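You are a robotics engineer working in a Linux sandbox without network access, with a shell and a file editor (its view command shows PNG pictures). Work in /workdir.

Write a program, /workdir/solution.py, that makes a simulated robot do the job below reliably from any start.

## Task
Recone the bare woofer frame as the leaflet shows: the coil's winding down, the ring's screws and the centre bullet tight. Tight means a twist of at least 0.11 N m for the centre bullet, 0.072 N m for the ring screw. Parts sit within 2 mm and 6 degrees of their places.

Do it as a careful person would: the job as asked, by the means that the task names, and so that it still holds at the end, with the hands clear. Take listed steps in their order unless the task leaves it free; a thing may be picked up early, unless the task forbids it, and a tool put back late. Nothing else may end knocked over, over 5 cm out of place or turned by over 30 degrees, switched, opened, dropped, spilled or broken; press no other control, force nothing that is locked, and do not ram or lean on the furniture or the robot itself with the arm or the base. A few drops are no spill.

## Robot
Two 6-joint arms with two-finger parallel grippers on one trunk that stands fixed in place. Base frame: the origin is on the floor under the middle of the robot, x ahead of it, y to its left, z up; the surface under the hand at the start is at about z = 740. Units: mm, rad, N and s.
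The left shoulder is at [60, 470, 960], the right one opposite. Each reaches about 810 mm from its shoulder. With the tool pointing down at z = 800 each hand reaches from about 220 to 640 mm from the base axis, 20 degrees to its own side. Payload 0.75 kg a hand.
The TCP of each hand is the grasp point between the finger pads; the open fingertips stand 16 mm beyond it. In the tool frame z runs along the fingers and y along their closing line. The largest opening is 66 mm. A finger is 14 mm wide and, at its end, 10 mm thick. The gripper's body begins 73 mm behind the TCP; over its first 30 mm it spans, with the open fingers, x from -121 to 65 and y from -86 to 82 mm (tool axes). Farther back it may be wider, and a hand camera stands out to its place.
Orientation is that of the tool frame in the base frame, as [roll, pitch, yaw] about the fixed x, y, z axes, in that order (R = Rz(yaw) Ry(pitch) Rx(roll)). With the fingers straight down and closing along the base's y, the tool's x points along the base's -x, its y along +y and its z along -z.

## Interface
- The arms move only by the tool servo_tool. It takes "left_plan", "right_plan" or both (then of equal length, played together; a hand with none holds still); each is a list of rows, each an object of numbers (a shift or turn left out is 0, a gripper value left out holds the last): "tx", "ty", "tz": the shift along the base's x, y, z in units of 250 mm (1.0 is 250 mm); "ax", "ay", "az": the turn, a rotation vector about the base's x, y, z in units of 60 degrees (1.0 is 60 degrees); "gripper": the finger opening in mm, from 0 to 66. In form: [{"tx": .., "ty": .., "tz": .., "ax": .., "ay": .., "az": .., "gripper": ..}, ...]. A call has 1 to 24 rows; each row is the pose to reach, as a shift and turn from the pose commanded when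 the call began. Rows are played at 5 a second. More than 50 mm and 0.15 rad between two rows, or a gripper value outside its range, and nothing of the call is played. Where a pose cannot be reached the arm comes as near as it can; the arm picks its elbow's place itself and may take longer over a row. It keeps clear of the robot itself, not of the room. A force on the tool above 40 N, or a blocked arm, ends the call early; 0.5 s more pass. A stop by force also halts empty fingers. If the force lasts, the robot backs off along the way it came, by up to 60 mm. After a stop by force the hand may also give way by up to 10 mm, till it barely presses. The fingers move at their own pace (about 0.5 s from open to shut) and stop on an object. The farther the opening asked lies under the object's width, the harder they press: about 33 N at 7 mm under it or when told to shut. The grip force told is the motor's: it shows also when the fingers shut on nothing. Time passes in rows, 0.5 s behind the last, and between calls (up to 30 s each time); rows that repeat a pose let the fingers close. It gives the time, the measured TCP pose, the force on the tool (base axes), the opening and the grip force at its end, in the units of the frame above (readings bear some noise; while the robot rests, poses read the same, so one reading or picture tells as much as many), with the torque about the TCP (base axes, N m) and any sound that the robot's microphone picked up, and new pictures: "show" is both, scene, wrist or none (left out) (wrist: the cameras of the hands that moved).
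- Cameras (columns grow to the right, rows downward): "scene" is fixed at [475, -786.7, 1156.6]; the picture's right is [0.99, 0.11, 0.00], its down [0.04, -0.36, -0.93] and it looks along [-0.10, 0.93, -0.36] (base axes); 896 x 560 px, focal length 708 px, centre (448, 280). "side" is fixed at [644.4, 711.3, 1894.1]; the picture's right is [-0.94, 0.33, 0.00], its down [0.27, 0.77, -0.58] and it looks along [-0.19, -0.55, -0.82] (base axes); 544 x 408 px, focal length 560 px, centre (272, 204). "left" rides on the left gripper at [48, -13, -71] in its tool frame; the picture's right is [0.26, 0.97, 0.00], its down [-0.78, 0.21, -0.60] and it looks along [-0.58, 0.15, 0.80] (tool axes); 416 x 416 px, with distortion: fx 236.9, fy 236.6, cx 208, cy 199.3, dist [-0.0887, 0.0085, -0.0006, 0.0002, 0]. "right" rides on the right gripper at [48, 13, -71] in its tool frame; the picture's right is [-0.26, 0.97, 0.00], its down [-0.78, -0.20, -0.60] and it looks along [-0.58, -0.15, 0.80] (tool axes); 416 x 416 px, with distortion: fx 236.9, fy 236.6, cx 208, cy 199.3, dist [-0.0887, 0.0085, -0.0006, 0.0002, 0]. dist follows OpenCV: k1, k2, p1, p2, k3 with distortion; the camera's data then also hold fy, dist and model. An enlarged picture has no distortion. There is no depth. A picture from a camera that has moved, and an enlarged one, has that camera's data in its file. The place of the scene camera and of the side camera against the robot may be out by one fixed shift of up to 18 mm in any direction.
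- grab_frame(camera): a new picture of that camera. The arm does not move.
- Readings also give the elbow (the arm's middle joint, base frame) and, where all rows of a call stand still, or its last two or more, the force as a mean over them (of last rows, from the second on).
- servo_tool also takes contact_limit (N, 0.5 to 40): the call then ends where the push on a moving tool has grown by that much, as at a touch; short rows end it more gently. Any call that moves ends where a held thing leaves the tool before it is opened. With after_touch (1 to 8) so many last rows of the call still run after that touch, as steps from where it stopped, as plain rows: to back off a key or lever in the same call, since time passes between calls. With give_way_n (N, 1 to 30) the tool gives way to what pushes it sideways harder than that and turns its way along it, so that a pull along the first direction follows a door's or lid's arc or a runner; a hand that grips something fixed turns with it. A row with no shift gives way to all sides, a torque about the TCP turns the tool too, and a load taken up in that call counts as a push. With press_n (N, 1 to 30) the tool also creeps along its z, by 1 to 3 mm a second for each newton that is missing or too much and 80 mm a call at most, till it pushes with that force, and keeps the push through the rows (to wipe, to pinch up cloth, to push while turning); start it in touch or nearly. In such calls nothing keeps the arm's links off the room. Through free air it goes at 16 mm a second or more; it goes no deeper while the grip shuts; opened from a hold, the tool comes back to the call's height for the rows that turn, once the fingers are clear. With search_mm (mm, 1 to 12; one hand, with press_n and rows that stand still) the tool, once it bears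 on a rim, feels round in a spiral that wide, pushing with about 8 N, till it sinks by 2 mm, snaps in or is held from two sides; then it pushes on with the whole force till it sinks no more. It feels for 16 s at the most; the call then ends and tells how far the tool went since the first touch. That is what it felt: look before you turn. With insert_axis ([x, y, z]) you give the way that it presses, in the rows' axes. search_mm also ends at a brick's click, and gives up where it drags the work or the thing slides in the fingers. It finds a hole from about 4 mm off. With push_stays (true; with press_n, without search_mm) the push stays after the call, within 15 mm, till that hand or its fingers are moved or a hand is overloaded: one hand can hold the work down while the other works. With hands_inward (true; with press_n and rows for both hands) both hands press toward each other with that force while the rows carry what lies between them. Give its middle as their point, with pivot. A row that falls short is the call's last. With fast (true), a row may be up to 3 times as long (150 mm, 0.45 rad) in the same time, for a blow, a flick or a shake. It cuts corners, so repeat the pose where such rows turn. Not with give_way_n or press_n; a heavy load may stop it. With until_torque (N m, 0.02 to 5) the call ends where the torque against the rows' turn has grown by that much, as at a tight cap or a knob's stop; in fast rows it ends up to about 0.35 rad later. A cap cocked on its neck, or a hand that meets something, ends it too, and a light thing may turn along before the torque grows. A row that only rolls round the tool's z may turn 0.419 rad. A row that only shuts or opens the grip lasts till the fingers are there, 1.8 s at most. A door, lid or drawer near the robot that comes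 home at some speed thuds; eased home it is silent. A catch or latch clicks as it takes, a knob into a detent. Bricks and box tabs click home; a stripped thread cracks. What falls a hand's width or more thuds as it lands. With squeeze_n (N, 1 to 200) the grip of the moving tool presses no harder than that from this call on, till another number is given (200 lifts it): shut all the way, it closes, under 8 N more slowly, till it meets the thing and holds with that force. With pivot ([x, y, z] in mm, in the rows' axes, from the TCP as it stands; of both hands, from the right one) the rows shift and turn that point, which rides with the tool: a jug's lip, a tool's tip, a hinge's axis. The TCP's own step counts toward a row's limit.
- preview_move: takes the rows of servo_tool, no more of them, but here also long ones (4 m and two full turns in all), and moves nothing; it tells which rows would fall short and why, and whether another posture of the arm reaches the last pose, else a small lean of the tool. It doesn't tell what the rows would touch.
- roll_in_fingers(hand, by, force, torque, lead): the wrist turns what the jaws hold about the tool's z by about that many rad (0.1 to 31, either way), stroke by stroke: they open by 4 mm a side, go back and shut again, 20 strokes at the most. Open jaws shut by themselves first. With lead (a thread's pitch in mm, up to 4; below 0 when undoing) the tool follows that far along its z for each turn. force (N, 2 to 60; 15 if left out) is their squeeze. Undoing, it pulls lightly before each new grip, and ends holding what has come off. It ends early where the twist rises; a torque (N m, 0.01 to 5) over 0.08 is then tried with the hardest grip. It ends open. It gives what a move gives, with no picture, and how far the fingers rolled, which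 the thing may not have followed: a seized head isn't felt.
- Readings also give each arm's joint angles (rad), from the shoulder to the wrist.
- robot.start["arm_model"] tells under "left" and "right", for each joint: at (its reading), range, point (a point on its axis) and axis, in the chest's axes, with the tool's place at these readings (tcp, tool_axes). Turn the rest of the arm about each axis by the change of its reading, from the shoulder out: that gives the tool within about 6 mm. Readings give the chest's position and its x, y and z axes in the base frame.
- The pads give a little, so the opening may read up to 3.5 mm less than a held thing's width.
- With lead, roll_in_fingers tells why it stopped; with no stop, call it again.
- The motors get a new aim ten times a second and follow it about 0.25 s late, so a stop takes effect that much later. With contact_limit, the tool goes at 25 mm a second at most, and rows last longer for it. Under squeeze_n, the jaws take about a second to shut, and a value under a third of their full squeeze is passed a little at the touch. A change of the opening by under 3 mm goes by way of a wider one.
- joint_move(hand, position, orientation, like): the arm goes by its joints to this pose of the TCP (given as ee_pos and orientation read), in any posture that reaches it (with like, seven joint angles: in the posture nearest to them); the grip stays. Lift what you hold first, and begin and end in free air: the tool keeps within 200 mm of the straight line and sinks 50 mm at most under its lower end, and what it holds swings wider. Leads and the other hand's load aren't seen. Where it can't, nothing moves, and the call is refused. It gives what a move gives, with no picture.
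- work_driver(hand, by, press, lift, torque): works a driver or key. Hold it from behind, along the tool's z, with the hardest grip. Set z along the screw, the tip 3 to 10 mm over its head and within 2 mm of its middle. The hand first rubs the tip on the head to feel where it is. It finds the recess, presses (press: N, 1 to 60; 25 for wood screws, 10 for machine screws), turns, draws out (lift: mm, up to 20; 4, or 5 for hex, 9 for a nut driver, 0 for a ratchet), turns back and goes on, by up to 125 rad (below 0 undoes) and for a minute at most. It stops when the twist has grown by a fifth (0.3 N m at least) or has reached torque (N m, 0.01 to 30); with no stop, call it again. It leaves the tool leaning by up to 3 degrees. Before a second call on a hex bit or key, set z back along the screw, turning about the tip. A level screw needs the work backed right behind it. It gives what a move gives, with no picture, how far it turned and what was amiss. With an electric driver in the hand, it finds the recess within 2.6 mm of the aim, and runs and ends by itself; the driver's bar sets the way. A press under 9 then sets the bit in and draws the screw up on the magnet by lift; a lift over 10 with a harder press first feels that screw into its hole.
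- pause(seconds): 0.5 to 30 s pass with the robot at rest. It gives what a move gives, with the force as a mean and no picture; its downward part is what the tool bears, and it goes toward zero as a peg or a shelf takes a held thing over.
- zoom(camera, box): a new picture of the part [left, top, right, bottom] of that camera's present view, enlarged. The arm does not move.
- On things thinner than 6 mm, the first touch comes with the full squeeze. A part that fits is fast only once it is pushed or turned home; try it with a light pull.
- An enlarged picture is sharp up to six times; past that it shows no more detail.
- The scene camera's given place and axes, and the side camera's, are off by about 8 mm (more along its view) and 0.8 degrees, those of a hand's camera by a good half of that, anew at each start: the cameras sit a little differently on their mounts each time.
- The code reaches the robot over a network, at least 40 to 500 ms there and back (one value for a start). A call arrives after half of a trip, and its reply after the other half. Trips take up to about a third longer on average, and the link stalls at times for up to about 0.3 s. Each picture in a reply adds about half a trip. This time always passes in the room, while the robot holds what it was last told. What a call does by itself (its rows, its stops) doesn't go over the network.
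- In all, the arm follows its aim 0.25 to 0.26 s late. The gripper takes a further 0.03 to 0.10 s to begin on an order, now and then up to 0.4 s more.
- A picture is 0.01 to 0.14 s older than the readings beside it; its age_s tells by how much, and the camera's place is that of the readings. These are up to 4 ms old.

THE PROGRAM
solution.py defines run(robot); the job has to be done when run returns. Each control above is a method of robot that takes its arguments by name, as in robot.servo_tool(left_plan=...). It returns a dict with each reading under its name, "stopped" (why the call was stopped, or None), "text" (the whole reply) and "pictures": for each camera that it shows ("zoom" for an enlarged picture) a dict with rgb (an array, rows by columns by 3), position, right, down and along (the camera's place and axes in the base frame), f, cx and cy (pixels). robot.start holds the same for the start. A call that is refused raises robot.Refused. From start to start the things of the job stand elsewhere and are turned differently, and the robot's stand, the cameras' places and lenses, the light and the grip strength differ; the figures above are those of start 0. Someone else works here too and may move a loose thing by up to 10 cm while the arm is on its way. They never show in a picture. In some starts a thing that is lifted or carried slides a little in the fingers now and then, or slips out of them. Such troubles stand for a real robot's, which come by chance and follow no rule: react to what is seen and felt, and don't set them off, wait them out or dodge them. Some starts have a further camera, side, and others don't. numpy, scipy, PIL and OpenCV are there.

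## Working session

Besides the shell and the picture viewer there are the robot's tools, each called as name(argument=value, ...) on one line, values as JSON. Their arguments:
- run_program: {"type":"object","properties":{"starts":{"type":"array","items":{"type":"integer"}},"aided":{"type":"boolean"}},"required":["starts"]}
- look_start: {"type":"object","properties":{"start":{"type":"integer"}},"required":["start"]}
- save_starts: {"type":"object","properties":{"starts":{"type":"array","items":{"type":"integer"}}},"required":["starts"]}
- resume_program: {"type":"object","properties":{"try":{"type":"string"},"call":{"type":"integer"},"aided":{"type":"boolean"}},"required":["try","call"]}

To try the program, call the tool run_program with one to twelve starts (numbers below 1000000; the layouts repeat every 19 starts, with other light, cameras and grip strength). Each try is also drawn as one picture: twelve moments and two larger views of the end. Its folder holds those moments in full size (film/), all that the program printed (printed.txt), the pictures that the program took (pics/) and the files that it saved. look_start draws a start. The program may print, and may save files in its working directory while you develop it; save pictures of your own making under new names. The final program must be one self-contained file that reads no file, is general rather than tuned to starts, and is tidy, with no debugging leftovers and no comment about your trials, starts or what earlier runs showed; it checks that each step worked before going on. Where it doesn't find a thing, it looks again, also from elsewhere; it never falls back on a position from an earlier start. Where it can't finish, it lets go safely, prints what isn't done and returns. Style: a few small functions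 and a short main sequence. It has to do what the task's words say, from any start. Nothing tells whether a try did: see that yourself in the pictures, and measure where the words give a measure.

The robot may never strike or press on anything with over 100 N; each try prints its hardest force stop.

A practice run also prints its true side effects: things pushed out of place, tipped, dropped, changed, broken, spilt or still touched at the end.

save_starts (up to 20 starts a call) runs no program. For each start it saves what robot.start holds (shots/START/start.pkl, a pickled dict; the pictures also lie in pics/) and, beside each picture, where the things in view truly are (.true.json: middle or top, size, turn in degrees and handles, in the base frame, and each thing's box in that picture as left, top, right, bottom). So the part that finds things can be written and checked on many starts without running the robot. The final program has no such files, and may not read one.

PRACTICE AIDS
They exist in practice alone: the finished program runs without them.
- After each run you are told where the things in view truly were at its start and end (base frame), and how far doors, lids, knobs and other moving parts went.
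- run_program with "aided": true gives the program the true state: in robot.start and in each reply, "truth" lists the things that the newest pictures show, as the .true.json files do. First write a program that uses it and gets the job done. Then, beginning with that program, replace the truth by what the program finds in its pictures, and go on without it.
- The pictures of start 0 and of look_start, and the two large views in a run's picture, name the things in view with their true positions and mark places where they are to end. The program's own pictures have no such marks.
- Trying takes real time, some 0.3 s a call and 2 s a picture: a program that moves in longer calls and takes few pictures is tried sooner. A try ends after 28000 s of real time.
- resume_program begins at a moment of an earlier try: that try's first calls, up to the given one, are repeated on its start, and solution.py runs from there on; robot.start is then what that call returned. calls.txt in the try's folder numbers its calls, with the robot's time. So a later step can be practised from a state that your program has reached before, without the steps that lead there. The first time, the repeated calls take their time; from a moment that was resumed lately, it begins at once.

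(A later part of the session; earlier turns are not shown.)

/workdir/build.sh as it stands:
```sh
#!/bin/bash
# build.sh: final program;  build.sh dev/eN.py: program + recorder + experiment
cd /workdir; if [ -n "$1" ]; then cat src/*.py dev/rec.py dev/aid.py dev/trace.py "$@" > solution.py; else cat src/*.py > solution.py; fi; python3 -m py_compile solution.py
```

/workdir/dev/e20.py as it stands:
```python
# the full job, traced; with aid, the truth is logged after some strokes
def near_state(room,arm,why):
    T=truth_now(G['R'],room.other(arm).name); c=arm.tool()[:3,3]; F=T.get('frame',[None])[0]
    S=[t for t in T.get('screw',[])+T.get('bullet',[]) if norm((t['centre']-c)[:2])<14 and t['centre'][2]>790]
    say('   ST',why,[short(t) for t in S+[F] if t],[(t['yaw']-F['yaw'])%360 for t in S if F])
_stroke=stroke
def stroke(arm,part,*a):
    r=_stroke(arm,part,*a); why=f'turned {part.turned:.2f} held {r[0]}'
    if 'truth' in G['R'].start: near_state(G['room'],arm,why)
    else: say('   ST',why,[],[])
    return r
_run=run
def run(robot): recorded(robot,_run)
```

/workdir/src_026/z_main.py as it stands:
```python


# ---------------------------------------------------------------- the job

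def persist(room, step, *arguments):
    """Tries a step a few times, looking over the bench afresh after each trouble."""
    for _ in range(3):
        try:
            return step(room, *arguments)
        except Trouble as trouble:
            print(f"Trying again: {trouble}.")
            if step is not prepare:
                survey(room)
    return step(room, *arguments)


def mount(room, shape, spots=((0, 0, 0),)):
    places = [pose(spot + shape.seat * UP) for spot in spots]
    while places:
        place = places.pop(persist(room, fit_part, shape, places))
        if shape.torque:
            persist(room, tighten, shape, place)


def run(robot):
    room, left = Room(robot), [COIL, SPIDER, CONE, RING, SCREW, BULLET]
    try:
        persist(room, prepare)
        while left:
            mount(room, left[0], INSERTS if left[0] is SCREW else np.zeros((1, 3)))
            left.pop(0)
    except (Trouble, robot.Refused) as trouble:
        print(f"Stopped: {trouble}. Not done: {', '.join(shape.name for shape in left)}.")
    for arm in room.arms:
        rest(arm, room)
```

```bash
cd /workdir && cat src/f_planning.py src/g_calibrate.py src/h_survey.py
```

```text
# ---------------------------------------------------------------- keeping clear

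def box_points(low, high, spacing=20):
    """Points on the faces of a box."""
    axes = [np.linspace(a, b, int((b - a) / spacing) + 2) for a, b in zip(low, high)]
    points = np.stack(np.meshgrid(*axes), -1).reshape(-1, 3)
    return points[((points == low) | (points == high)).any(axis=1)]


HAND_BODY = np.vstack([box_points(*box) for box in (
    ((-47, -86, -108), (37, 86, -73)), ((35, -28, -95), (65, 28, -66)),
    ((-132, -30, -165), (-40, 30, -95)), ((-35, -30, -225), (30, 30, -108)))])
FINGER_BODY = np.vstack([np.linspace([x0, y0, 16], [x1, y1, -52], 9) for x0, x1 in ((-2, -25), (9, 30)) for y0, y1 in ((0, 0), (4, 32))])
STAND = post(0, 0, 835, depth=340, width=1400)
UNSEEN = [post(0, 0, 970, 2000)]


def hand_points(arm, tool, opening):
    """Points on the fingers, the hand, what it holds and the forearm's underside."""
    q, finger = arm.joints(tool), FINGER_BODY + [0, opening / 2, 0]
    elbow = arm.shoulder + about_z(q[0]) @ (UPPER_ARM * about_y(q[1] + UPPER_ARM_BEND)[:, 2])
    forearm = np.linspace(placed(tool, [0, 0, -HAND]), elbow, 12)[:, None] + 25 * np.vstack([level(q[0] + np.array([-1.57, 1.57])), -UP])
    load = [arm.load.hull()] if arm.load else []
    return np.vstack([placed(tool, np.vstack([finger, finger * [1, -1, 1], HAND_BODY, *load])), forearm.reshape(-1, 3)])


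class Room:
    """The arms and what stands before them: the woofer, loose parts, fixtures and the leaflet."""

    def __init__(self, robot):
        self.arms = [Arm(robot, "left"), Arm(robot, "right")]
        self.woofer, self.parts, self.free, self.examined, self.whim = None, [], [], [], 0.0
        self.wanted = [COIL, SPIDER, CONE, RING, SCREW, SCREW, SCREW, SCREW, BULLET]
        self.fixtures, self.leaflet = UNSEEN, ([0], [900])

    def other(self, arm):
        return self.arms[arm is self.arms[0]]

    def posts(self, skip=()):
        return np.array(self.fixtures + [part.post() for part in self.parts + [self.woofer] if part and part not in skip])

    def inside(self, part):
        """Whether a part is in or on the woofer."""
        return norm((part.middle() - self.woofer.middle())[:2]) < FRAME.radius and part.middle()[2] > BENCH + 25

    def loose(self, shape):
        return [part for part in self.parts if part.shape is shape]

    def missing(self, shape):
        return self.wanted.count(shape) - len(self.loose(shape))

    def add(self, part):
        if part and all(norm(part.middle() - other.middle()) > 7 for other in self.loose(part.shape)):
            self.parts.append(part)

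    def crowding(self, points, posts, margin=20.0):
        """0 where the points keep the margin from the posts, the robot's stand and the leaflet; 1 or more where they touch."""
        (x, y, z), (middle_x, middle_y, top, radius, half_x, half_y) = points.T, np.vstack([posts, STAND]).T[:, :, None]
        beyond = np.array([abs(x - middle_x) - half_x, abs(y - middle_y) - half_y])
        aside = np.hypot(*np.maximum(beyond, 0)) + np.minimum(beyond.max(axis=0), 0)
        gaps = np.vstack([np.maximum(aside - radius, z - top),
                          np.maximum(0.87 * (np.interp(y, *self.leaflet) + 0.55 * (z - BENCH) - x), z - 1010)])
        return np.sum(np.maximum(1 - gaps.min(axis=1) / margin, 0) ** 3)


def hidden(arm, room, tool, target, posts):
    """0 where the hand's camera has a free sight of a point from this pose; 1 or more where something stands between."""
    beside = posts[norm(posts[:, :2] - target[:2], axis=1) > posts[:, 3]]
    return room.crowding(np.linspace(target, (tool @ arm.eye())[:3, 3], 16)[3:], beside, 10)


def lifted(arm, tool, height):
    """The pose raised to this height, and drawn toward the shoulder as far as the reach needs."""
    tool = shifted(tool, max(0, height - tool[2, 3]) * UP)
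    wrist = placed(tool, [0, 0, -HAND]) - arm.shoulder
    return shifted(tool, -level(heading(wrist)) * max(0, norm(wrist[:2]) - np.sqrt((REACH - 18) ** 2 - wrist[2] ** 2)))


def route(arm, room, goal):
    """The legs that lead up, across and down to a pose, no higher than is needed to keep clear."""
    routes, start, posts = [], arm.tool(), room.posts()
    for height in (830, 870, 910, 960, 1010, 1060, 1110):
        first, second = lifted(arm, start, height), lifted(arm, goal, height)
        legs = [arm.line(first), arm.arc(second, first), arm.line(goal, start=second)]
        crowding = [room.crowding(hand_points(arm, arm.tool(q), arm.opening), posts, 35) for leg in legs for q in leg]
        routes.append((max(crowding) + height / 5000, legs))
        if max(crowding) <= max(crowding[0], crowding[-1]):
            break
    return min(routes, key=lambda option: option[0])[1]


def go(arm, room, goal):
    for _ in range(3):
        if all(abs(leg[-1] - arm.q).max() < 0.02 or arm.follow(leg) for leg in route(arm, room, goal)):
            return
    raise Trouble(f"the {arm.name} arm was stopped on its way: {arm.reply['stopped']}")


def aimed(arm, target, rotation, distance):
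    """The tool pose of this rotation whose camera sees target at this distance, just past the fingertips."""
    eye = arm.eye()
    sight = eye[:3, 3] + distance * (eye[:3, 2] + 0.1 * eye[:3, 1])
    return pose(target - rotation @ sight, rotation)


def rest(arm, room):
    """Takes an arm out of the way, to where its camera watches the middle of the bench."""
    if not arm.resting:
        go(arm, room, aimed(arm, np.array([370, 0, RIM]), hand_down(-1.44 * arm.side, 0.28), 577))
        arm.grip(66)
        arm.resting = True


def travel(arm, room, goal):
    rest(room.other(arm), room)
    arm.resting = False
    go(arm, room, goal)


# ---------------------------------------------------------------- choosing grips

def standoff(tool):
    """Where the hand waits and looks before it goes in."""
    return shifted(tool @ pose([0, 0, -50]), 15 * UP)


def easiest(arm, room, part, grip, skip=()):
    """Of the part's like poses, the one that suits a grip best, with its cost: 1 or more where the hand touches something."""
    best, inside = (np.inf, part.at), room.inside(part)
    posts = room.posts([part, *skip] + [room.woofer] * int(inside))
    upright = np.cos(part.shape.slant) if inside else 0.4
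    options = [(arm.awkwardness(at @ grip) + room.whim * CHANCE.random(), at) for at in part.like_poses() if -(at @ grip)[2, 2] > upright]
    for cost, at in sorted(options, key=lambda option: option[0]):
        tool = at @ grip
        if cost < best[0] and arm.span(standoff(tool)) < REACH and placed(tool, HAND_BODY)[:, 2].min() > BENCH + 6:
            passing = [tool] + [lifted(arm, standoff(tool), height) for height in (0, 900, 960, 1020)]
            cost += room.crowding(np.vstack([hand_points(arm, there, part.shape.width + 14) for there in passing]), posts)
            cost += room.crowding(placed(tool, HAND_BODY), np.array([room.woofer.post()]), 12)
            cost += 0.3 * min(hidden(arm, room, standoff(tool), part.middle(), posts), 1)
            best = min(best, (cost, at), key=lambda option: option[0])
    return best


def grip_on(shape, tilt, skew=0.0, side=0):
    """A tool pose in the part's frame. On a part that lies it may be turned askew, for the fingers square the part as they shut."""
    lean = abs(np.sin(tilt))
    rotation = turn(skew * about_y(-shape.lies * np.sign(tilt))[:, 2]) @ hand_down(0, tilt)
    spot = np.array([0, side * 66.7, shape.grip_height])
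    spot += rotation[:, 2] * min(shape.radius / 2, 3.5) * lean ** 2 if shape.lies else 2.5 * lean * UP
    return pose(rotation=about_z(np.pi / 8 * bool(side))) @ pose(spot - rotation @ TIP, rotation)


def stops_for(room, part):
    """Poses in which a part could wait on the bare bench."""
    free = [spot for spot in room.free if not room.crowding(spot[None], room.posts([part]), part.shape.radius + 35)]
    return [Part(part.shape, at) for spot in unlike(free, 6, tuple) for at in part.shape.resting(spot, 6)]


def choose(room, parts, places, skews):
    """The cost, arm, part and grip of the easiest move, and its goal: a place's number, or a stop on the bench on the way there."""
    def costs(group, skip=(), askew=False):
        return np.array([[easiest(arm, room, part, grip_on(shape, tilt, skew * askew, side), skip)[0] + bias * abs(tilt) + abs(skew)
                          for arm, tilt, skew, side in ways] for part in group]).reshape(-1, len(ways))

    shape = parts[0].shape
    tilts = [0, 8, 16, 24, 32, 40, 50, 60, -15, -30] + [-40, -50, -60, 80, -80, 100, -100, 120, -120, 135] * bool(shape.lies)
    ways = list(product(room.arms, np.radians(tilts), skews, (-1, 1) if shape is RING else (0,)))
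    bias = 0.6 if shape is RING else 0.2
    picks, sets = costs(parts, askew=True), costs([Part(shape, room.woofer.at @ place) for place in places], parts)
    direct = picks[:, None] + sets
    pairs = zip(*linear_sum_assignment(np.minimum(direct.min(axis=2), 10)))
    row, goal = min(pairs, key=lambda pair: direct[pair].min())
    part, cost, way = parts[row], direct[row, goal].min(), direct[row, goal].argmin()
    if cost > 1.5 and picks[row].min() < cost - 0.5:
        stops = stops_for(room, part)
        halts = costs(stops, [part])
        totals = picks[row] + halts + np.minimum((halts[:, None] + sets).min(axis=(1, 2)), 2)[:, None]
        if totals.min(initial=np.inf) < cost:
            stop, way = np.unravel_index(totals.argmin(), totals.shape)
            cost, goal = totals.min(), stops[stop]
    return cost, ways[way][0], part, grip_on(shape, *ways[way][1:]), goal


def plan(room, parts, places):
    cost, arm, part, grip, goal = choose(room, parts, places, [0])
    if cost > 2 and part.at[2, 2] < 0.5:
        cost, arm, part, grip, goal = choose(room, [part], places, [0, 0.35, -0.35, 0.7, -0.7])
    if cost > 3.5:
        room.parts.remove(part)
        raise Trouble(f"no arm can take the {part.shape.name} to its place")
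    part.at = easiest(arm, room, part, grip)[1]
    return arm, part, grip, goal


# ---------------------------------------------------------------- calibration

def viewpoints(arm, room, target, distances):
    """Clear poses from which the hand's camera sees a point."""
    options, posts = [], room.posts()
    for _ in range(4000):
        yaw, lean = heading(target - arm.shoulder) + CHANCE.uniform(-2.6, 2.6), CHANCE.uniform(-0.65, 0.65, 2)
        tool = aimed(arm, target, turn([*lean, 0]) @ hand_down(yaw), CHANCE.uniform(*distances))
        if (tool @ arm.eye())[2, 2] < -0.62 and tool[0, 3] > 200 and tool[2, 3] > BENCH + 55 and arm.awkwardness(tool) < 0.3:
            options += [tool] * bool(room.crowding(hand_points(arm, tool, 66), posts, 25) + hidden(arm, room, tool, target, posts) == 0)
        if len(options) > 120:
            break
    return options


def unlike(options, count, traits):
    """So many of the options, chosen to differ as much as they can in their traits, and sorted by the last of these."""
    traits, chosen = np.array([traits(option) for option in options]), [0][:len(options)]
    while len(chosen) < min(count, len(options)):
        chosen.append(np.argmax(norm(traits[:, None] - traits[chosen], axis=2).min(axis=1)))
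    return [options[i] for i in sorted(chosen, key=lambda i: traits[i, -1])]


def adjust(room, scales):
    """Sets the arms' errors so that all their sightings show one level frame, and puts the woofer there."""
    def unpack(free):
        return free[:-3].reshape(2, -1) * ERROR_SPREAD, nudged(room.woofer.at, np.r_[free[-3:-1] * 30, 0, 0, 0, free[-1] * 0.2])

    def misses(free, scale):
        errors, at = unpack(free)
        return np.concatenate([free] + [tamed(edges.misses(at, error), scale)
                                        for arm, error in zip(room.arms, errors) for edges in arm.sightings])

    free = np.r_[np.ravel([arm.error / ERROR_SPREAD for arm in room.arms]), 0, 0, 0]
    for scale in scales:
        free = least_squares(misses, free, args=(scale,), max_nfev=4).x
    errors, room.woofer.at = unpack(free)
    for arm, error in zip(room.arms, errors):
        arm.error = error


def sight(arm, room):
    """Adds a sighting of the bare frame from where the hand is."""
    frame, known = Part(FRAME, room.woofer.at), len(arm.sightings) > 1
    view = look(arm, placed(frame.at, 60 * UP), 95 if known else 150)
    if not known or settle(frame, [view], 0.05) < 0.7:
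        frame, = find(FRAME, [view], yaw=heading(frame.at[:3, 0]), loose=0.1) or [frame]
    if refit(frame, [view], [1, 1, 2, 0.02, 0.02, 0.02], (1, 0.5), least=0.6):
        arm.sightings.append(Edges(view, frame, frame.at, 0.5))
        if norm(gap(frame.at, room.woofer.at)[:2]) > 4:
            adjust(room, (20, 2))


def calibrate(room, count, distances):
    """Shows the frame to each hand's camera from many postures and from its rest, and fits the arms' errors to that."""
    for arm in room.arms:
        options = viewpoints(arm, room, placed(room.woofer.at, 65 * UP), distances)
        for tool in unlike(options, count, lambda tool: arm.joints(tool) * [2, 2, 2, 1, 1.5, 1]):
            travel(arm, room, tool)
            sight(arm, room)
        rest(arm, room)
        sight(arm, room)
    adjust(room, (20, 2, 0.7))
    for arm in room.arms:
        agreeing = [np.median(abs(edges.misses(room.woofer.at, arm.error))) < 1 for edges in arm.sightings]
        if sum(agreeing) < max(5, 0.75 * len(agreeing)):
            raise Trouble(f"the {arm.name} camera's views of the frame do not agree")


# ---------------------------------------------------------------- surveying

def overview(room, x, y, box):
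    """A view straight down from high over this spot, by the nearer hand."""
    arm = room.arms[y < 0]
    camera = pose([x, y, 1150], about_y(-0.08) @ [[0, -1, 0], [-1, 0, 0], [0, 0, -1]])
    travel(arm, room, camera @ inv(arm.eye()))
    return View(arm, box)


def find_frame(room):
    for y in (85, -85, 260, -260):
        for frame in find(FRAME, [overview(room, 280, y, (30, 0, 386, 356))], loose=0.1):
            return Part(FRAME, pose([*frame.at[:2, 3], BENCH], about_z(heading(frame.at[:3, 0]))))
    raise Trouble("the woofer frame is not to be seen")


def overviews(room, x=280, shift=0):
    return [overview(room, x, y + shift, (92, 0, 324, 232)) for y in (-85, -220, -360, 350, 220, 85)]


def blank_known(room, views):
    for view in views:
        for part in [room.woofer] + [part for part in room.parts if part.shape is not RING]:
            view.blank(part.hull())


def close_views(room, point, radius):
    """Views of a point from three sides, by the nearer arm that can."""
    for arm in sorted(room.arms, key=lambda arm: norm(arm.shoulder - point)):
        views, options = [], viewpoints(arm, room, point, (140 + radius / 2, 180 + radius / 2))
        for tool in unlike(options, 3, lambda tool: np.r_[3 * (tool @ arm.eye())[:3, 2], 0.2 * arm.joints(tool)[5]]):
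            travel(arm, room, tool)
            arm.grip(66)
            views.append(look(arm, point, radius))
        if views:
            return views
    return []


def examine(room, shape, spot, sunk=0):
    """Looks closely at a spot on the bench or in the woofer, and returns the part of this shape that is there."""
    views = close_views(room, spot + shape.height / 3 * UP, max(shape.radius + 25, 0.9 * shape.height))
    if spot[2] > BENCH + 1:
        poses = [pose(spot + height * UP) for height in (0, 4, 9, 15)]
    else:
        poses = [at for height in {0, shape.stands} for at in shape.resting(spot + height * UP, 24)]
    return recognise(shape, poses, views, sunk) if views else None


def search(room, shape, views):
    """Examines the spots where a missing part might stand or lie, first those not yet examined."""
    def looks(spot):
        return sum(norm(spot - other) < 10 for other in room.examined)

    blank_known(room, views)
    posts, before = room.posts(room.loose(RING)), len(room.examined)
    likely = [spot for both in zip_longest(*(islice(spots(views, shape, fallen), 8) for fallen in (True, False))) for spot in both]
    for spot in sorted((spot for spot in likely if spot is not None and room.crowding(spot[None], posts, 8) < 0.1), key=looks):
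        if room.missing(shape) and len(room.examined) < before + 4 and all(norm(spot - other) > 10 for other in room.examined[before:]):
            room.examined.append(spot)
            room.add(examine(room, shape, spot))


def survey(room):
    """Finds the fixtures, the free spots and the parts."""
    views, room.parts = overviews(room), []
    room.fixtures, room.leaflet, room.free = find_drivers(views), find_leaflet(views), find_free_spots(views)
    for shape in (CONE, SPIDER, COIL, RING, BULLET, SCREW):
        blank_known(room, views)
        room.parts += find(shape, views, room.missing(shape))
    for shape in filter(room.missing, (CONE, SPIDER, COIL, RING, BULLET)):
        search(room, shape, views)


def gather(room, shape, places):
    """Looks for the missing parts of a shape: over the bench, each time from elsewhere, and at its places in the woofer."""
    search(room, shape, overviews(room, CHANCE.uniform(270, 340), CHANCE.uniform(-50, 50)))
    for place in places:
        if room.missing(shape):
            room.add(examine(room, shape, placed(room.woofer.at, place[:3, 3]), shape.sunk))


def prepare(room):
    """Calibrates the arms from high up, where nothing is in the way, then surveys the bench and calibrates low down."""
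    for arm in room.arms:
        arm.sightings = []
    room.fixtures = UNSEEN
    room.woofer = find_frame(room)
    calibrate(room, 6, (250, 420))
    survey(room)
    calibrate(room, 5, (125, 210))


def watch_woofer(arm, room):
    """Follows the woofer: with the resting hand's camera if it has moved far, and finely with the working hand's."""
    woofer, watcher = room.woofer, room.other(arm)
    seen = Part(woofer.shape, woofer.at)
    views = [eyed(watcher, woofer, 20), eyed(arm, woofer)]
    for view in views * bool(arm.load):
        view.blank(placed(arm.tool(), arm.load.hull()))
    if settle(seen, views[:1]) < 0.5:
        seen, = find(woofer.shape, [eyed(watcher, woofer, 120)], yaw=heading(woofer.at[:3, 0])) or [woofer]
    if norm(gap(woofer.at, seen.at)[:2]) > 1.5:
        woofer.at = seen.at
    woofer.at = woofer.at @ pose(rotation=about_z(hole_angle(woofer, views)))
    refit(woofer, views, [2, 2, 0, 0, 0, 0.02], (2, 1, 0.5))
```

```bash
cd /workdir && cat src/i_handling.py src/z_main.py; cat dev/rec.py dev/aid.py
```

```text
# ---------------------------------------------------------------- handling

HOPS = [(0, 0), (0, 0), (1.3, 0), (-1.3, 0), (0, 1.3), (0, -1.3)]


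def gauge_grip(arm, *others):
    """Measures how the held part sits in the fingers, as before or slid down in them; returns whether it shows there."""
    shape, tool = arm.load.shape, arm.tool()
    guesses = [Part(shape, shifted(tool @ arm.load.at, -slid * UP), arm.load.sunk) for slid in (0, 3, 6, 9)]
    views = [eyed(viewer, guesses[1], 9) for viewer in (arm, *others)]
    spread = {RING: [2, 0.6, 1.5, 0.03, 0.06, 0.03], SCREW: [1.5, 0.6, 0.5, 0.02, 0.06, 0]}.get(shape, [2, 0.6, 1.5, 0.01, 0.06, 0])
    spread = np.multiply(spread, 1 if others or shape is not RING else [1, 1, 0, 0, 0, 1])
    shares = np.array([refit(guess, views, spread, axes=tool[:3, :3]) for guess in guesses])
    arm.load.at = inv(tool) @ guesses[np.argmax(shares - [0, 0.1, 0.1, 0.1])].at
    return shares.any()


def squared(held, spot):
    """A part's pose in the tool once the fingers have turned it parallel to them and centred this spot of it."""
    axis = held[:3, 2]
    rotation = turn(np.arcsin(axis[1]) * np.cross([0, 1, 0], axis) / norm(axis[::2])) @ held[:3, :3]
    return pose(placed(held, spot) * [1, 0, 1] - rotation @ spot, rotation)


def pick(arm, room, part, grip):
    shape, leans = part.shape, part.shape.leans / 5
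    spread = np.array([3, 3, 60 * leans, leans, leans, 0.04])
    arm.grip(shape.width + 14)
    travel(arm, room, standoff(part.at @ grip))
    views = [eyed(arm, part, 10)]
    if not refit(part, views, spread, (6, 4, 2, 1, 0.5)) or shape is COIL and upend(part, views):
        raise Trouble(f"the {shape.name} is not as it was")
    arm.move(part.at @ grip @ pose([0, 0, -19]), pace=15)
    if not refit(part, [eyed(arm, part)], spread / 2, least=0.8 * shape.least):
        raise Trouble(f"the {shape.name} is no longer under the hand")
    if arm.approach(part.at @ grip, (part.at @ grip)[:3, 2]) > min(shape.height / 4 + 1.5, 8):
        raise Trouble(f"the hand was held up over the {shape.name}")
    arm.grip(0, squeeze_n=20)
    arm.grip(0, squeeze_n=200 if shape in (RING, SCREW) else 20)
    if abs(arm.opening - shape.width + 1) > 3:
        raise Trouble(f"the fingers missed the {shape.name}")
    arm.load = Part(shape, squared(inv(arm.tool()) @ part.at, placed(grip, TIP)))
    arm.move(shifted(arm.tool(), 30 * UP), pace=10)
    gauge_grip(arm)


def aim_screw(arm, room, place):
    """Checks that the held screw still hangs straight, and corrects the woofer's place by a close look at the hole."""
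    if not gauge_grip(arm):
        raise Trouble("the screw has swung in the fingers")
    expected = room.woofer.at @ shifted(place, (SCREW.entry - SCREW.seat) * UP)
    hole = Part(HOLE, expected)
    view = eyed(arm, hole)
    view.blank(placed(arm.tool(), arm.load.hull()))
    refit(hole, [view], [1, 1, 0.7, 0, 0, 0], (2, 1, 0.5))
    room.woofer.at = shifted(room.woofer.at, gap(expected, hole.at)[:3] * [1, 1, 0])


def insert(arm, room, place):
    """Sets the held part on its seat in the woofer, feeling round for the way in if it catches."""
    shape, woofer = arm.load.shape, room.woofer
    place = inv(woofer.at) @ easiest(arm, room, Part(shape, woofer.at @ place), inv(arm.load.at))[1]

    def over(height, hop=(0, 0)):
        return shifted(woofer.at @ place, [*hop, height - shape.seat]) @ inv(arm.load.at)

    for hop in HOPS:
        arm.load.sunk = 0
        travel(arm, room, lifted(arm, over(105), 0))
        watch_woofer(arm, room)
        gauge_grip(arm, *[room.other(arm)] * (shape is not SCREW))
        high = lifted(arm, over(105), 0)
        arm.follow(arm.line(high) + arm.line(over(shape.entry + 21, hop), 15, high))
        aim_screw(arm, room, place) if shape is SCREW else gauge_grip(arm)
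        arm.approach(over(shape.entry + 1, hop), push=shape.push)
        if arm.approach(over(shape.seat, hop), till=shape.drop, push=shape.push, pace=3) < shape.proud:
            arm.load.sunk = shape.sunk
            if shape is not SCREW or gauge_grip(arm):
                return
        arm.move(shifted(arm.tool(), (shape.entry - shape.seat + 6) * UP), pace=10)
    raise Trouble(f"the {shape.name} does not go down to its seat")


def let_go(arm):
    arm.load = None
    arm.relax()
    arm.grip(min(arm.opening + 12, 66))
    arm.move(standoff(arm.tool()), pace=12)


def set_down(arm, room, part):
    """Sets the held part down on the bench, in this pose or a like one."""
    part.at = easiest(arm, room, part, inv(arm.load.at))[1]
    travel(arm, room, shifted(part.at, 25 * UP) @ inv(arm.load.at))
    arm.approach(part.at @ inv(arm.load.at), till=-1, push=0.5, pace=4)
    room.parts.append(part)


def seated(room, part, place):
    miss = (room.woofer.at @ place - part.at)[:3]
    return norm(miss[:2, 3]) < 2 and abs(miss[2, 3]) < 2 and norm(miss[:, 2]) < 6 * DEGREE


def sighted(arm, room, shape, place):
    """The part that was just let go at a place in the woofer, as it shows from where the hand is or else from closer views."""
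    watch_woofer(arm, room)
    part = Part(shape, room.woofer.at @ place, shape.sunk)
    views = [eyed(viewer, part) for viewer in room.arms]
    if refit(part, views, [2, 2, 3, 0.04, 0.04, 0.02 * (shape is RING)], least=0.8 * shape.least) and seated(room, part, place):
        return part
    return examine(room, shape, placed(room.woofer.at, place[:3, 3]), shape.sunk)


def carry(room, parts, places):
    """Takes one of the parts to one of the places in the woofer, or a stop nearer to that, and looks where it has got to."""
    arm, part, grip, goal = plan(room, parts, places)
    try:
        try:
            pick(arm, room, part, grip)
        finally:
            room.parts.remove(part)
        if isinstance(goal, Part):
            return set_down(arm, room, goal)
        insert(arm, room, places[goal])
    except Trouble:
        if arm.load:
            stops = stops_for(room, part) if part.shape is SCREW or room.inside(part) else []
            set_down(arm, room, min(stops, key=lambda stop: easiest(arm, room, stop, inv(arm.load.at))[0], default=part))
        raise
    finally:
        let_go(arm)
    if part.shape is RING:
        room.woofer.shape = RINGED_FRAME
    room.add(sighted(arm, room, part.shape, places[goal]))


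# ---------------------------------------------------------------- tightening

ROLLS = np.arange(-2.7, 2.71, 0.3)


def stances(room, part):
    """Ways to turn a part: their cost, the arm, the tool's pose in the woofer at the start of a stroke, and the stroke's angle."""
    spot, posts = placed(room.woofer.at, np.r_[part.at[:2, 3], part.shape.turn_height]), room.posts([room.woofer])
    for arm in room.arms:
        for tilt in np.radians([0, 1, 2]):
            rotation = hand_down(heading(spot - arm.shoulder), tilt)
            tool = pose(spot - rotation @ [0, 0, 16], rotation)
            if arm.span(tool) < 580:
                rolled = [tool @ pose(rotation=about_z(angle)) for angle in ROLLS]
                clear = [room.crowding(hand_points(arm, there, part.shape.width + 10), posts) < 0.2 for there in rolled]
                for first, last in combinations(range(len(ROLLS)), 2):
                    sweep, aside = ROLLS[last] - ROLLS[first], abs(ROLLS[last] + ROLLS[first])
                    if sweep < 3.7 and all(clear[first:last + 1]):
                        yield arm.awkwardness(tool) + 8 * tilt + 1 / sweep + aside / 100, arm, inv(room.woofer.at) @ rolled[first], sweep


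def draw_near(room, part):
    """Slides the woofer a little, by its ring, toward the arm that is nearest to a part in it."""
    wrist = placed(room.woofer.at, np.r_[part.at[:2, 3], part.shape.turn_height + HAND + 16])
    arm = min(room.arms, key=lambda arm: norm(arm.shoulder - wrist))
    pull = level(heading(arm.shoulder - wrist)) * np.clip(norm(arm.shoulder - wrist) - 568, 15, 45)
    tools = [at @ grip_on(RING, 0, side=side) for at in Part(RING, pose(68 * UP)).like_poses() for side in (-1, 1)]
    tool = min(tools, key=lambda tool: arm.awkwardness(room.woofer.at @ tool) - (room.woofer.at @ tool)[:3, 3] @ pull / 1000)
    arm.grip(RING.width + 12)
    travel(arm, room, shifted(room.woofer.at @ tool, 45 * UP))
    watch_woofer(arm, room)
    arm.move(shifted(room.woofer.at @ tool, 18 * UP), pace=15)
    arm.approach(room.woofer.at @ tool)
    arm.grip(0, squeeze_n=20)
    start = arm.tool()
    arm.move(shifted(start, pull), pace=5)
    room.woofer.at = shifted(room.woofer.at, gap(start, arm.tool())[:3] * [1, 1, 0])
    let_go(arm)


def roll(arm, angle, opening, pace=0.4, **options):
    """Opens or shuts the fingers and turns the hand about them; returns how far it turned."""
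    count, start = int(abs(angle) / pace) + 1, arm.q[5]
    steps = [np.r_[0, 0, 0, arm.command[:3, 2] * angle * i / count] for i in range(count + 1)]
    arm.play(steps[:1] + steps[:23], gripper=opening, **options)
    return arm.q[5] - start


def take_stance(room, part):
    """Brings the open fingers down round a threaded part; returns the arm, its pose and the angle of its strokes."""
    if not any(stances(room, part)):
        draw_near(room, part)
    _, arm, tool, sweep = min(stances(room, part), key=lambda option: option[0], default=[None] * 4)
    if not arm:
        raise Trouble(f"no arm can turn the {part.shape.name}")
    arm.grip(part.shape.width + 16)
    travel(arm, room, lifted(arm, shifted(room.woofer.at @ tool, 45 * UP), 0))
    arm.order(forward(arm.q), arm.angles)
    watch_woofer(arm, room)
    tool = room.woofer.at @ tool
    if not arm.move(shifted(tool, 18 * UP), pace=12) or arm.approach(tool, till=0.5, push=0.5) > 4:
        raise Trouble(f"the hand was held up over the {part.shape.name}")
    arm.grip(part.shape.width + 6)
    return arm, tool, sweep


def stroke(arm, part, sweep, pace):
    """Grips and turns, near the thread's end only till the part holds against its twist; returns whether it held, and whether at once."""
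    shape, command = part.shape, arm.command
    arm.grip(0, squeeze_n=200)
    if abs(arm.opening - shape.width + 1) > 3:
        raise Trouble(f"the fingers missed the {shape.name}")
    turned = roll(arm, sweep, 0, pace, **{"until_torque": shape.torque} if part.turned + sweep > shape.thread - 3 else {})
    part.turned, held = part.turned + turned, bool(arm.reply["stopped"])
    if held:  # the stop has turned it back a little
        arm.order(command @ pose(rotation=about_z(turned)), arm.angles)
        roll(arm, min(shape.cinch, max(sweep - turned, 0.1)), 0)
    return held, turned < 1 and arm.opening > shape.width - 4


def run_down(arm, part, tool, sweep):
    """Turns a part down its thread, stroke by stroke, till it holds twice running or the full grip has slipped round it."""
    shape, angle, held_before = part.shape, arm.q[5], False
    for _ in range(int(shape.thread / sweep) + 10):
        arm.hover(shifted(tool, min(part.turned / shape.thread, 1) * (shape.home - shape.seat) * UP))
        held, at_once = stroke(arm, part, sweep, shape.pace if held_before else 0.4)
        if held and held_before and at_once or not held and part.turned > shape.thread + 10 and arm.opening > shape.width - 4:
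            return
        held_before = held
        roll(arm, angle - arm.q[5], shape.width + 6)
    raise Trouble(f"the {shape.name} does not get tight")


def tighten(room, part):
    """Tightens a part, whose pose is given in the woofer, and looks whether it has gone all the way down."""
    shape, part.turned = part.shape, min(part.turned, part.shape.thread)
    arm, tool, sweep = take_stance(room, part)
    try:
        run_down(arm, part, tool, sweep)
    finally:
        let_go(arm)
    home = shifted(part.at, (shape.home - shape.seat) * UP)
    seen = sighted(arm, room, shape, home)
    if not seen or not seated(room, seen, home):
        raise Trouble(f"the {shape.name} has not gone all the way down")


# ---------------------------------------------------------------- the job

def persist(room, step, *arguments, tries=4):
    """Tries a step a few times, and differently after a trouble."""
    for count in range(tries):
        try:
            room.whim = 0.15 * bool(count)
            return step(room, *arguments)
        except Trouble as trouble:
            if count == tries - 1:
                raise
            print(f"Trying again: {trouble}.")


def strike_off(room, shape, places):
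    """Strikes off the places in the woofer where a part of this shape has been seen to sit."""
    for part, place in product(room.loose(shape), places):
        if seated(room, part, place):
            room.parts.remove(part)
            room.wanted.remove(shape)
            places[:] = [other for other in places if other is not place]
    room.woofer.shape = FRAME if RING in room.wanted else RINGED_FRAME


def fill(room, shape, places):
    """Brings parts of this shape to the places in the woofer."""
    for _ in range(3 * len(places) + 1):
        if room.missing(shape):
            gather(room, shape, places)
        strike_off(room, shape, places)
        if not places:
            return
        if not room.loose(shape):
            raise Trouble(f"the {shape.name} is not to be seen")
        carry(room, room.loose(shape), places)
    raise Trouble(f"the {shape.name} does not get to its place")


def mount(room, shape):
    places = [pose(spot + shape.seat * UP) for spot in (INSERTS if shape is SCREW else np.zeros((1, 3)))]
    persist(room, fill, shape, list(places), tries=5 + len(places))
    places.sort(key=lambda place: min(norm(placed(room.woofer.at, place[:3, 3]) - arm.shoulder) for arm in room.arms))
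    for place in places * bool(shape.thread):
        persist(room, tighten, Part(shape, place))


def run(robot):
    room, left = Room(robot), [COIL, SPIDER, CONE, RING, SCREW, BULLET]
    try:
        persist(room, prepare)
        while left:
            mount(room, left[0])
            left.pop(0)
    except (Trouble, robot.Refused) as trouble:
        print(f"Stopped: {trouble}. Not done: {', '.join(shape.name for shape in left)}.")
    for arm in room.arms:
        with suppress(Trouble, robot.Refused):
            rest(arm, room)
import pickle, time, sys, os
np.set_printoptions(precision=2,suppress=True,linewidth=200)
class Rec:
    def __init__(s,robot):
        s.r=robot; s.log=[('start',{},s.strip(robot.start))]; s.start=robot.start; s.Refused=robot.Refused; s.last=dict(robot.start)
    def strip(s,r):
        d=dict(r)
        if 'pictures' in d: d['pictures']={c:dict({k:v for k,v in p.items() if k!='rgb'},**({'jpg':cv2.imencode('.jpg',p['rgb'][...,::-1],[cv2.IMWRITE_JPEG_QUALITY,94,cv2.IMWRITE_JPEG_SAMPLING_FACTOR,cv2.IMWRITE_JPEG_SAMPLING_FACTOR_444])[1].tobytes()} if c=='zoom' else {})) for c,p in d['pictures'].items()}
        return d
    def __getattr__(s,n):
        def f(**k):
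            t=time.time(); r=getattr(s.r,n)(**k); s.log.append((n,k,dict(s.strip(r),wall=(t,time.time(),time.process_time())))); s.last.update(r); return r
        return f
OUT=open('out.txt','w',buffering=1); TAGS=[]; G={}
def say(*a): OUT.write(' '.join(str(x) for x in a)+'\n')
def finish(R,room):
    pickle.dump(R.log,open('log.pkl','wb')); pickle.dump(TAGS,open('tags.pkl','wb'))
    pickle.dump(([a.error for a in room.arms],room.woofer.at if room.woofer else None),open('cal.pkl','wb'))
NAMES={'bare woofer frame':FRAME,'voice coil':COIL,'spider ring':SPIDER,'paper cone':CONE,'clamp ring':RING,'ring screw':SCREW,'centre bullet':BULLET}
def true_things(T):
    parts=[];fixtures=[];frame=None;leaflet=([0],[900])
    for t in T:
        c=np.array(t['centre'],float)
        if t['name'] in NAMES:
            sh=NAMES[t['name']]; p=Part(sh,pose(c-[0,0,sh.height/2],about_z(np.radians(t['yaw']+(45 if sh is FRAME else 0))))); p.tilt=t.get('tilt',0)
            if sh is FRAME: frame=p
            else: parts.append(p)
        if t['name']=='electric cross screwdriver':
            fixtures=drivers(c[0]+1,c[1]-41)
        if t['name']=='leaflet':
            d=level(np.radians(t['yaw'])); n=level(np.radians(t['yaw']-90)); e=[c+n*t['size'][1]/2+s*210*d for s in(1,-1)]
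            leaflet=([e[0][1]-41,e[0][1]-40,e[1][1]+40,e[1][1]+41],[900,e[0][0],e[1][0],900])
    return frame,parts,fixtures,leaflet
```

```bash
cd /workdir && rm -rf src_032 && cp -r src src_032 && ./build.sh dev/e20.py && tail -5 solution.py && df -h /workdir | tail -1
```

```text
    if 'truth' in G['R'].start: near_state(G['room'],arm,why)
    else: say('   ST',why,[],[])
    return r
_run=run
def run(robot): recorded(robot,_run)
/dev/vda        252G  2.1G   80G   3% /
```

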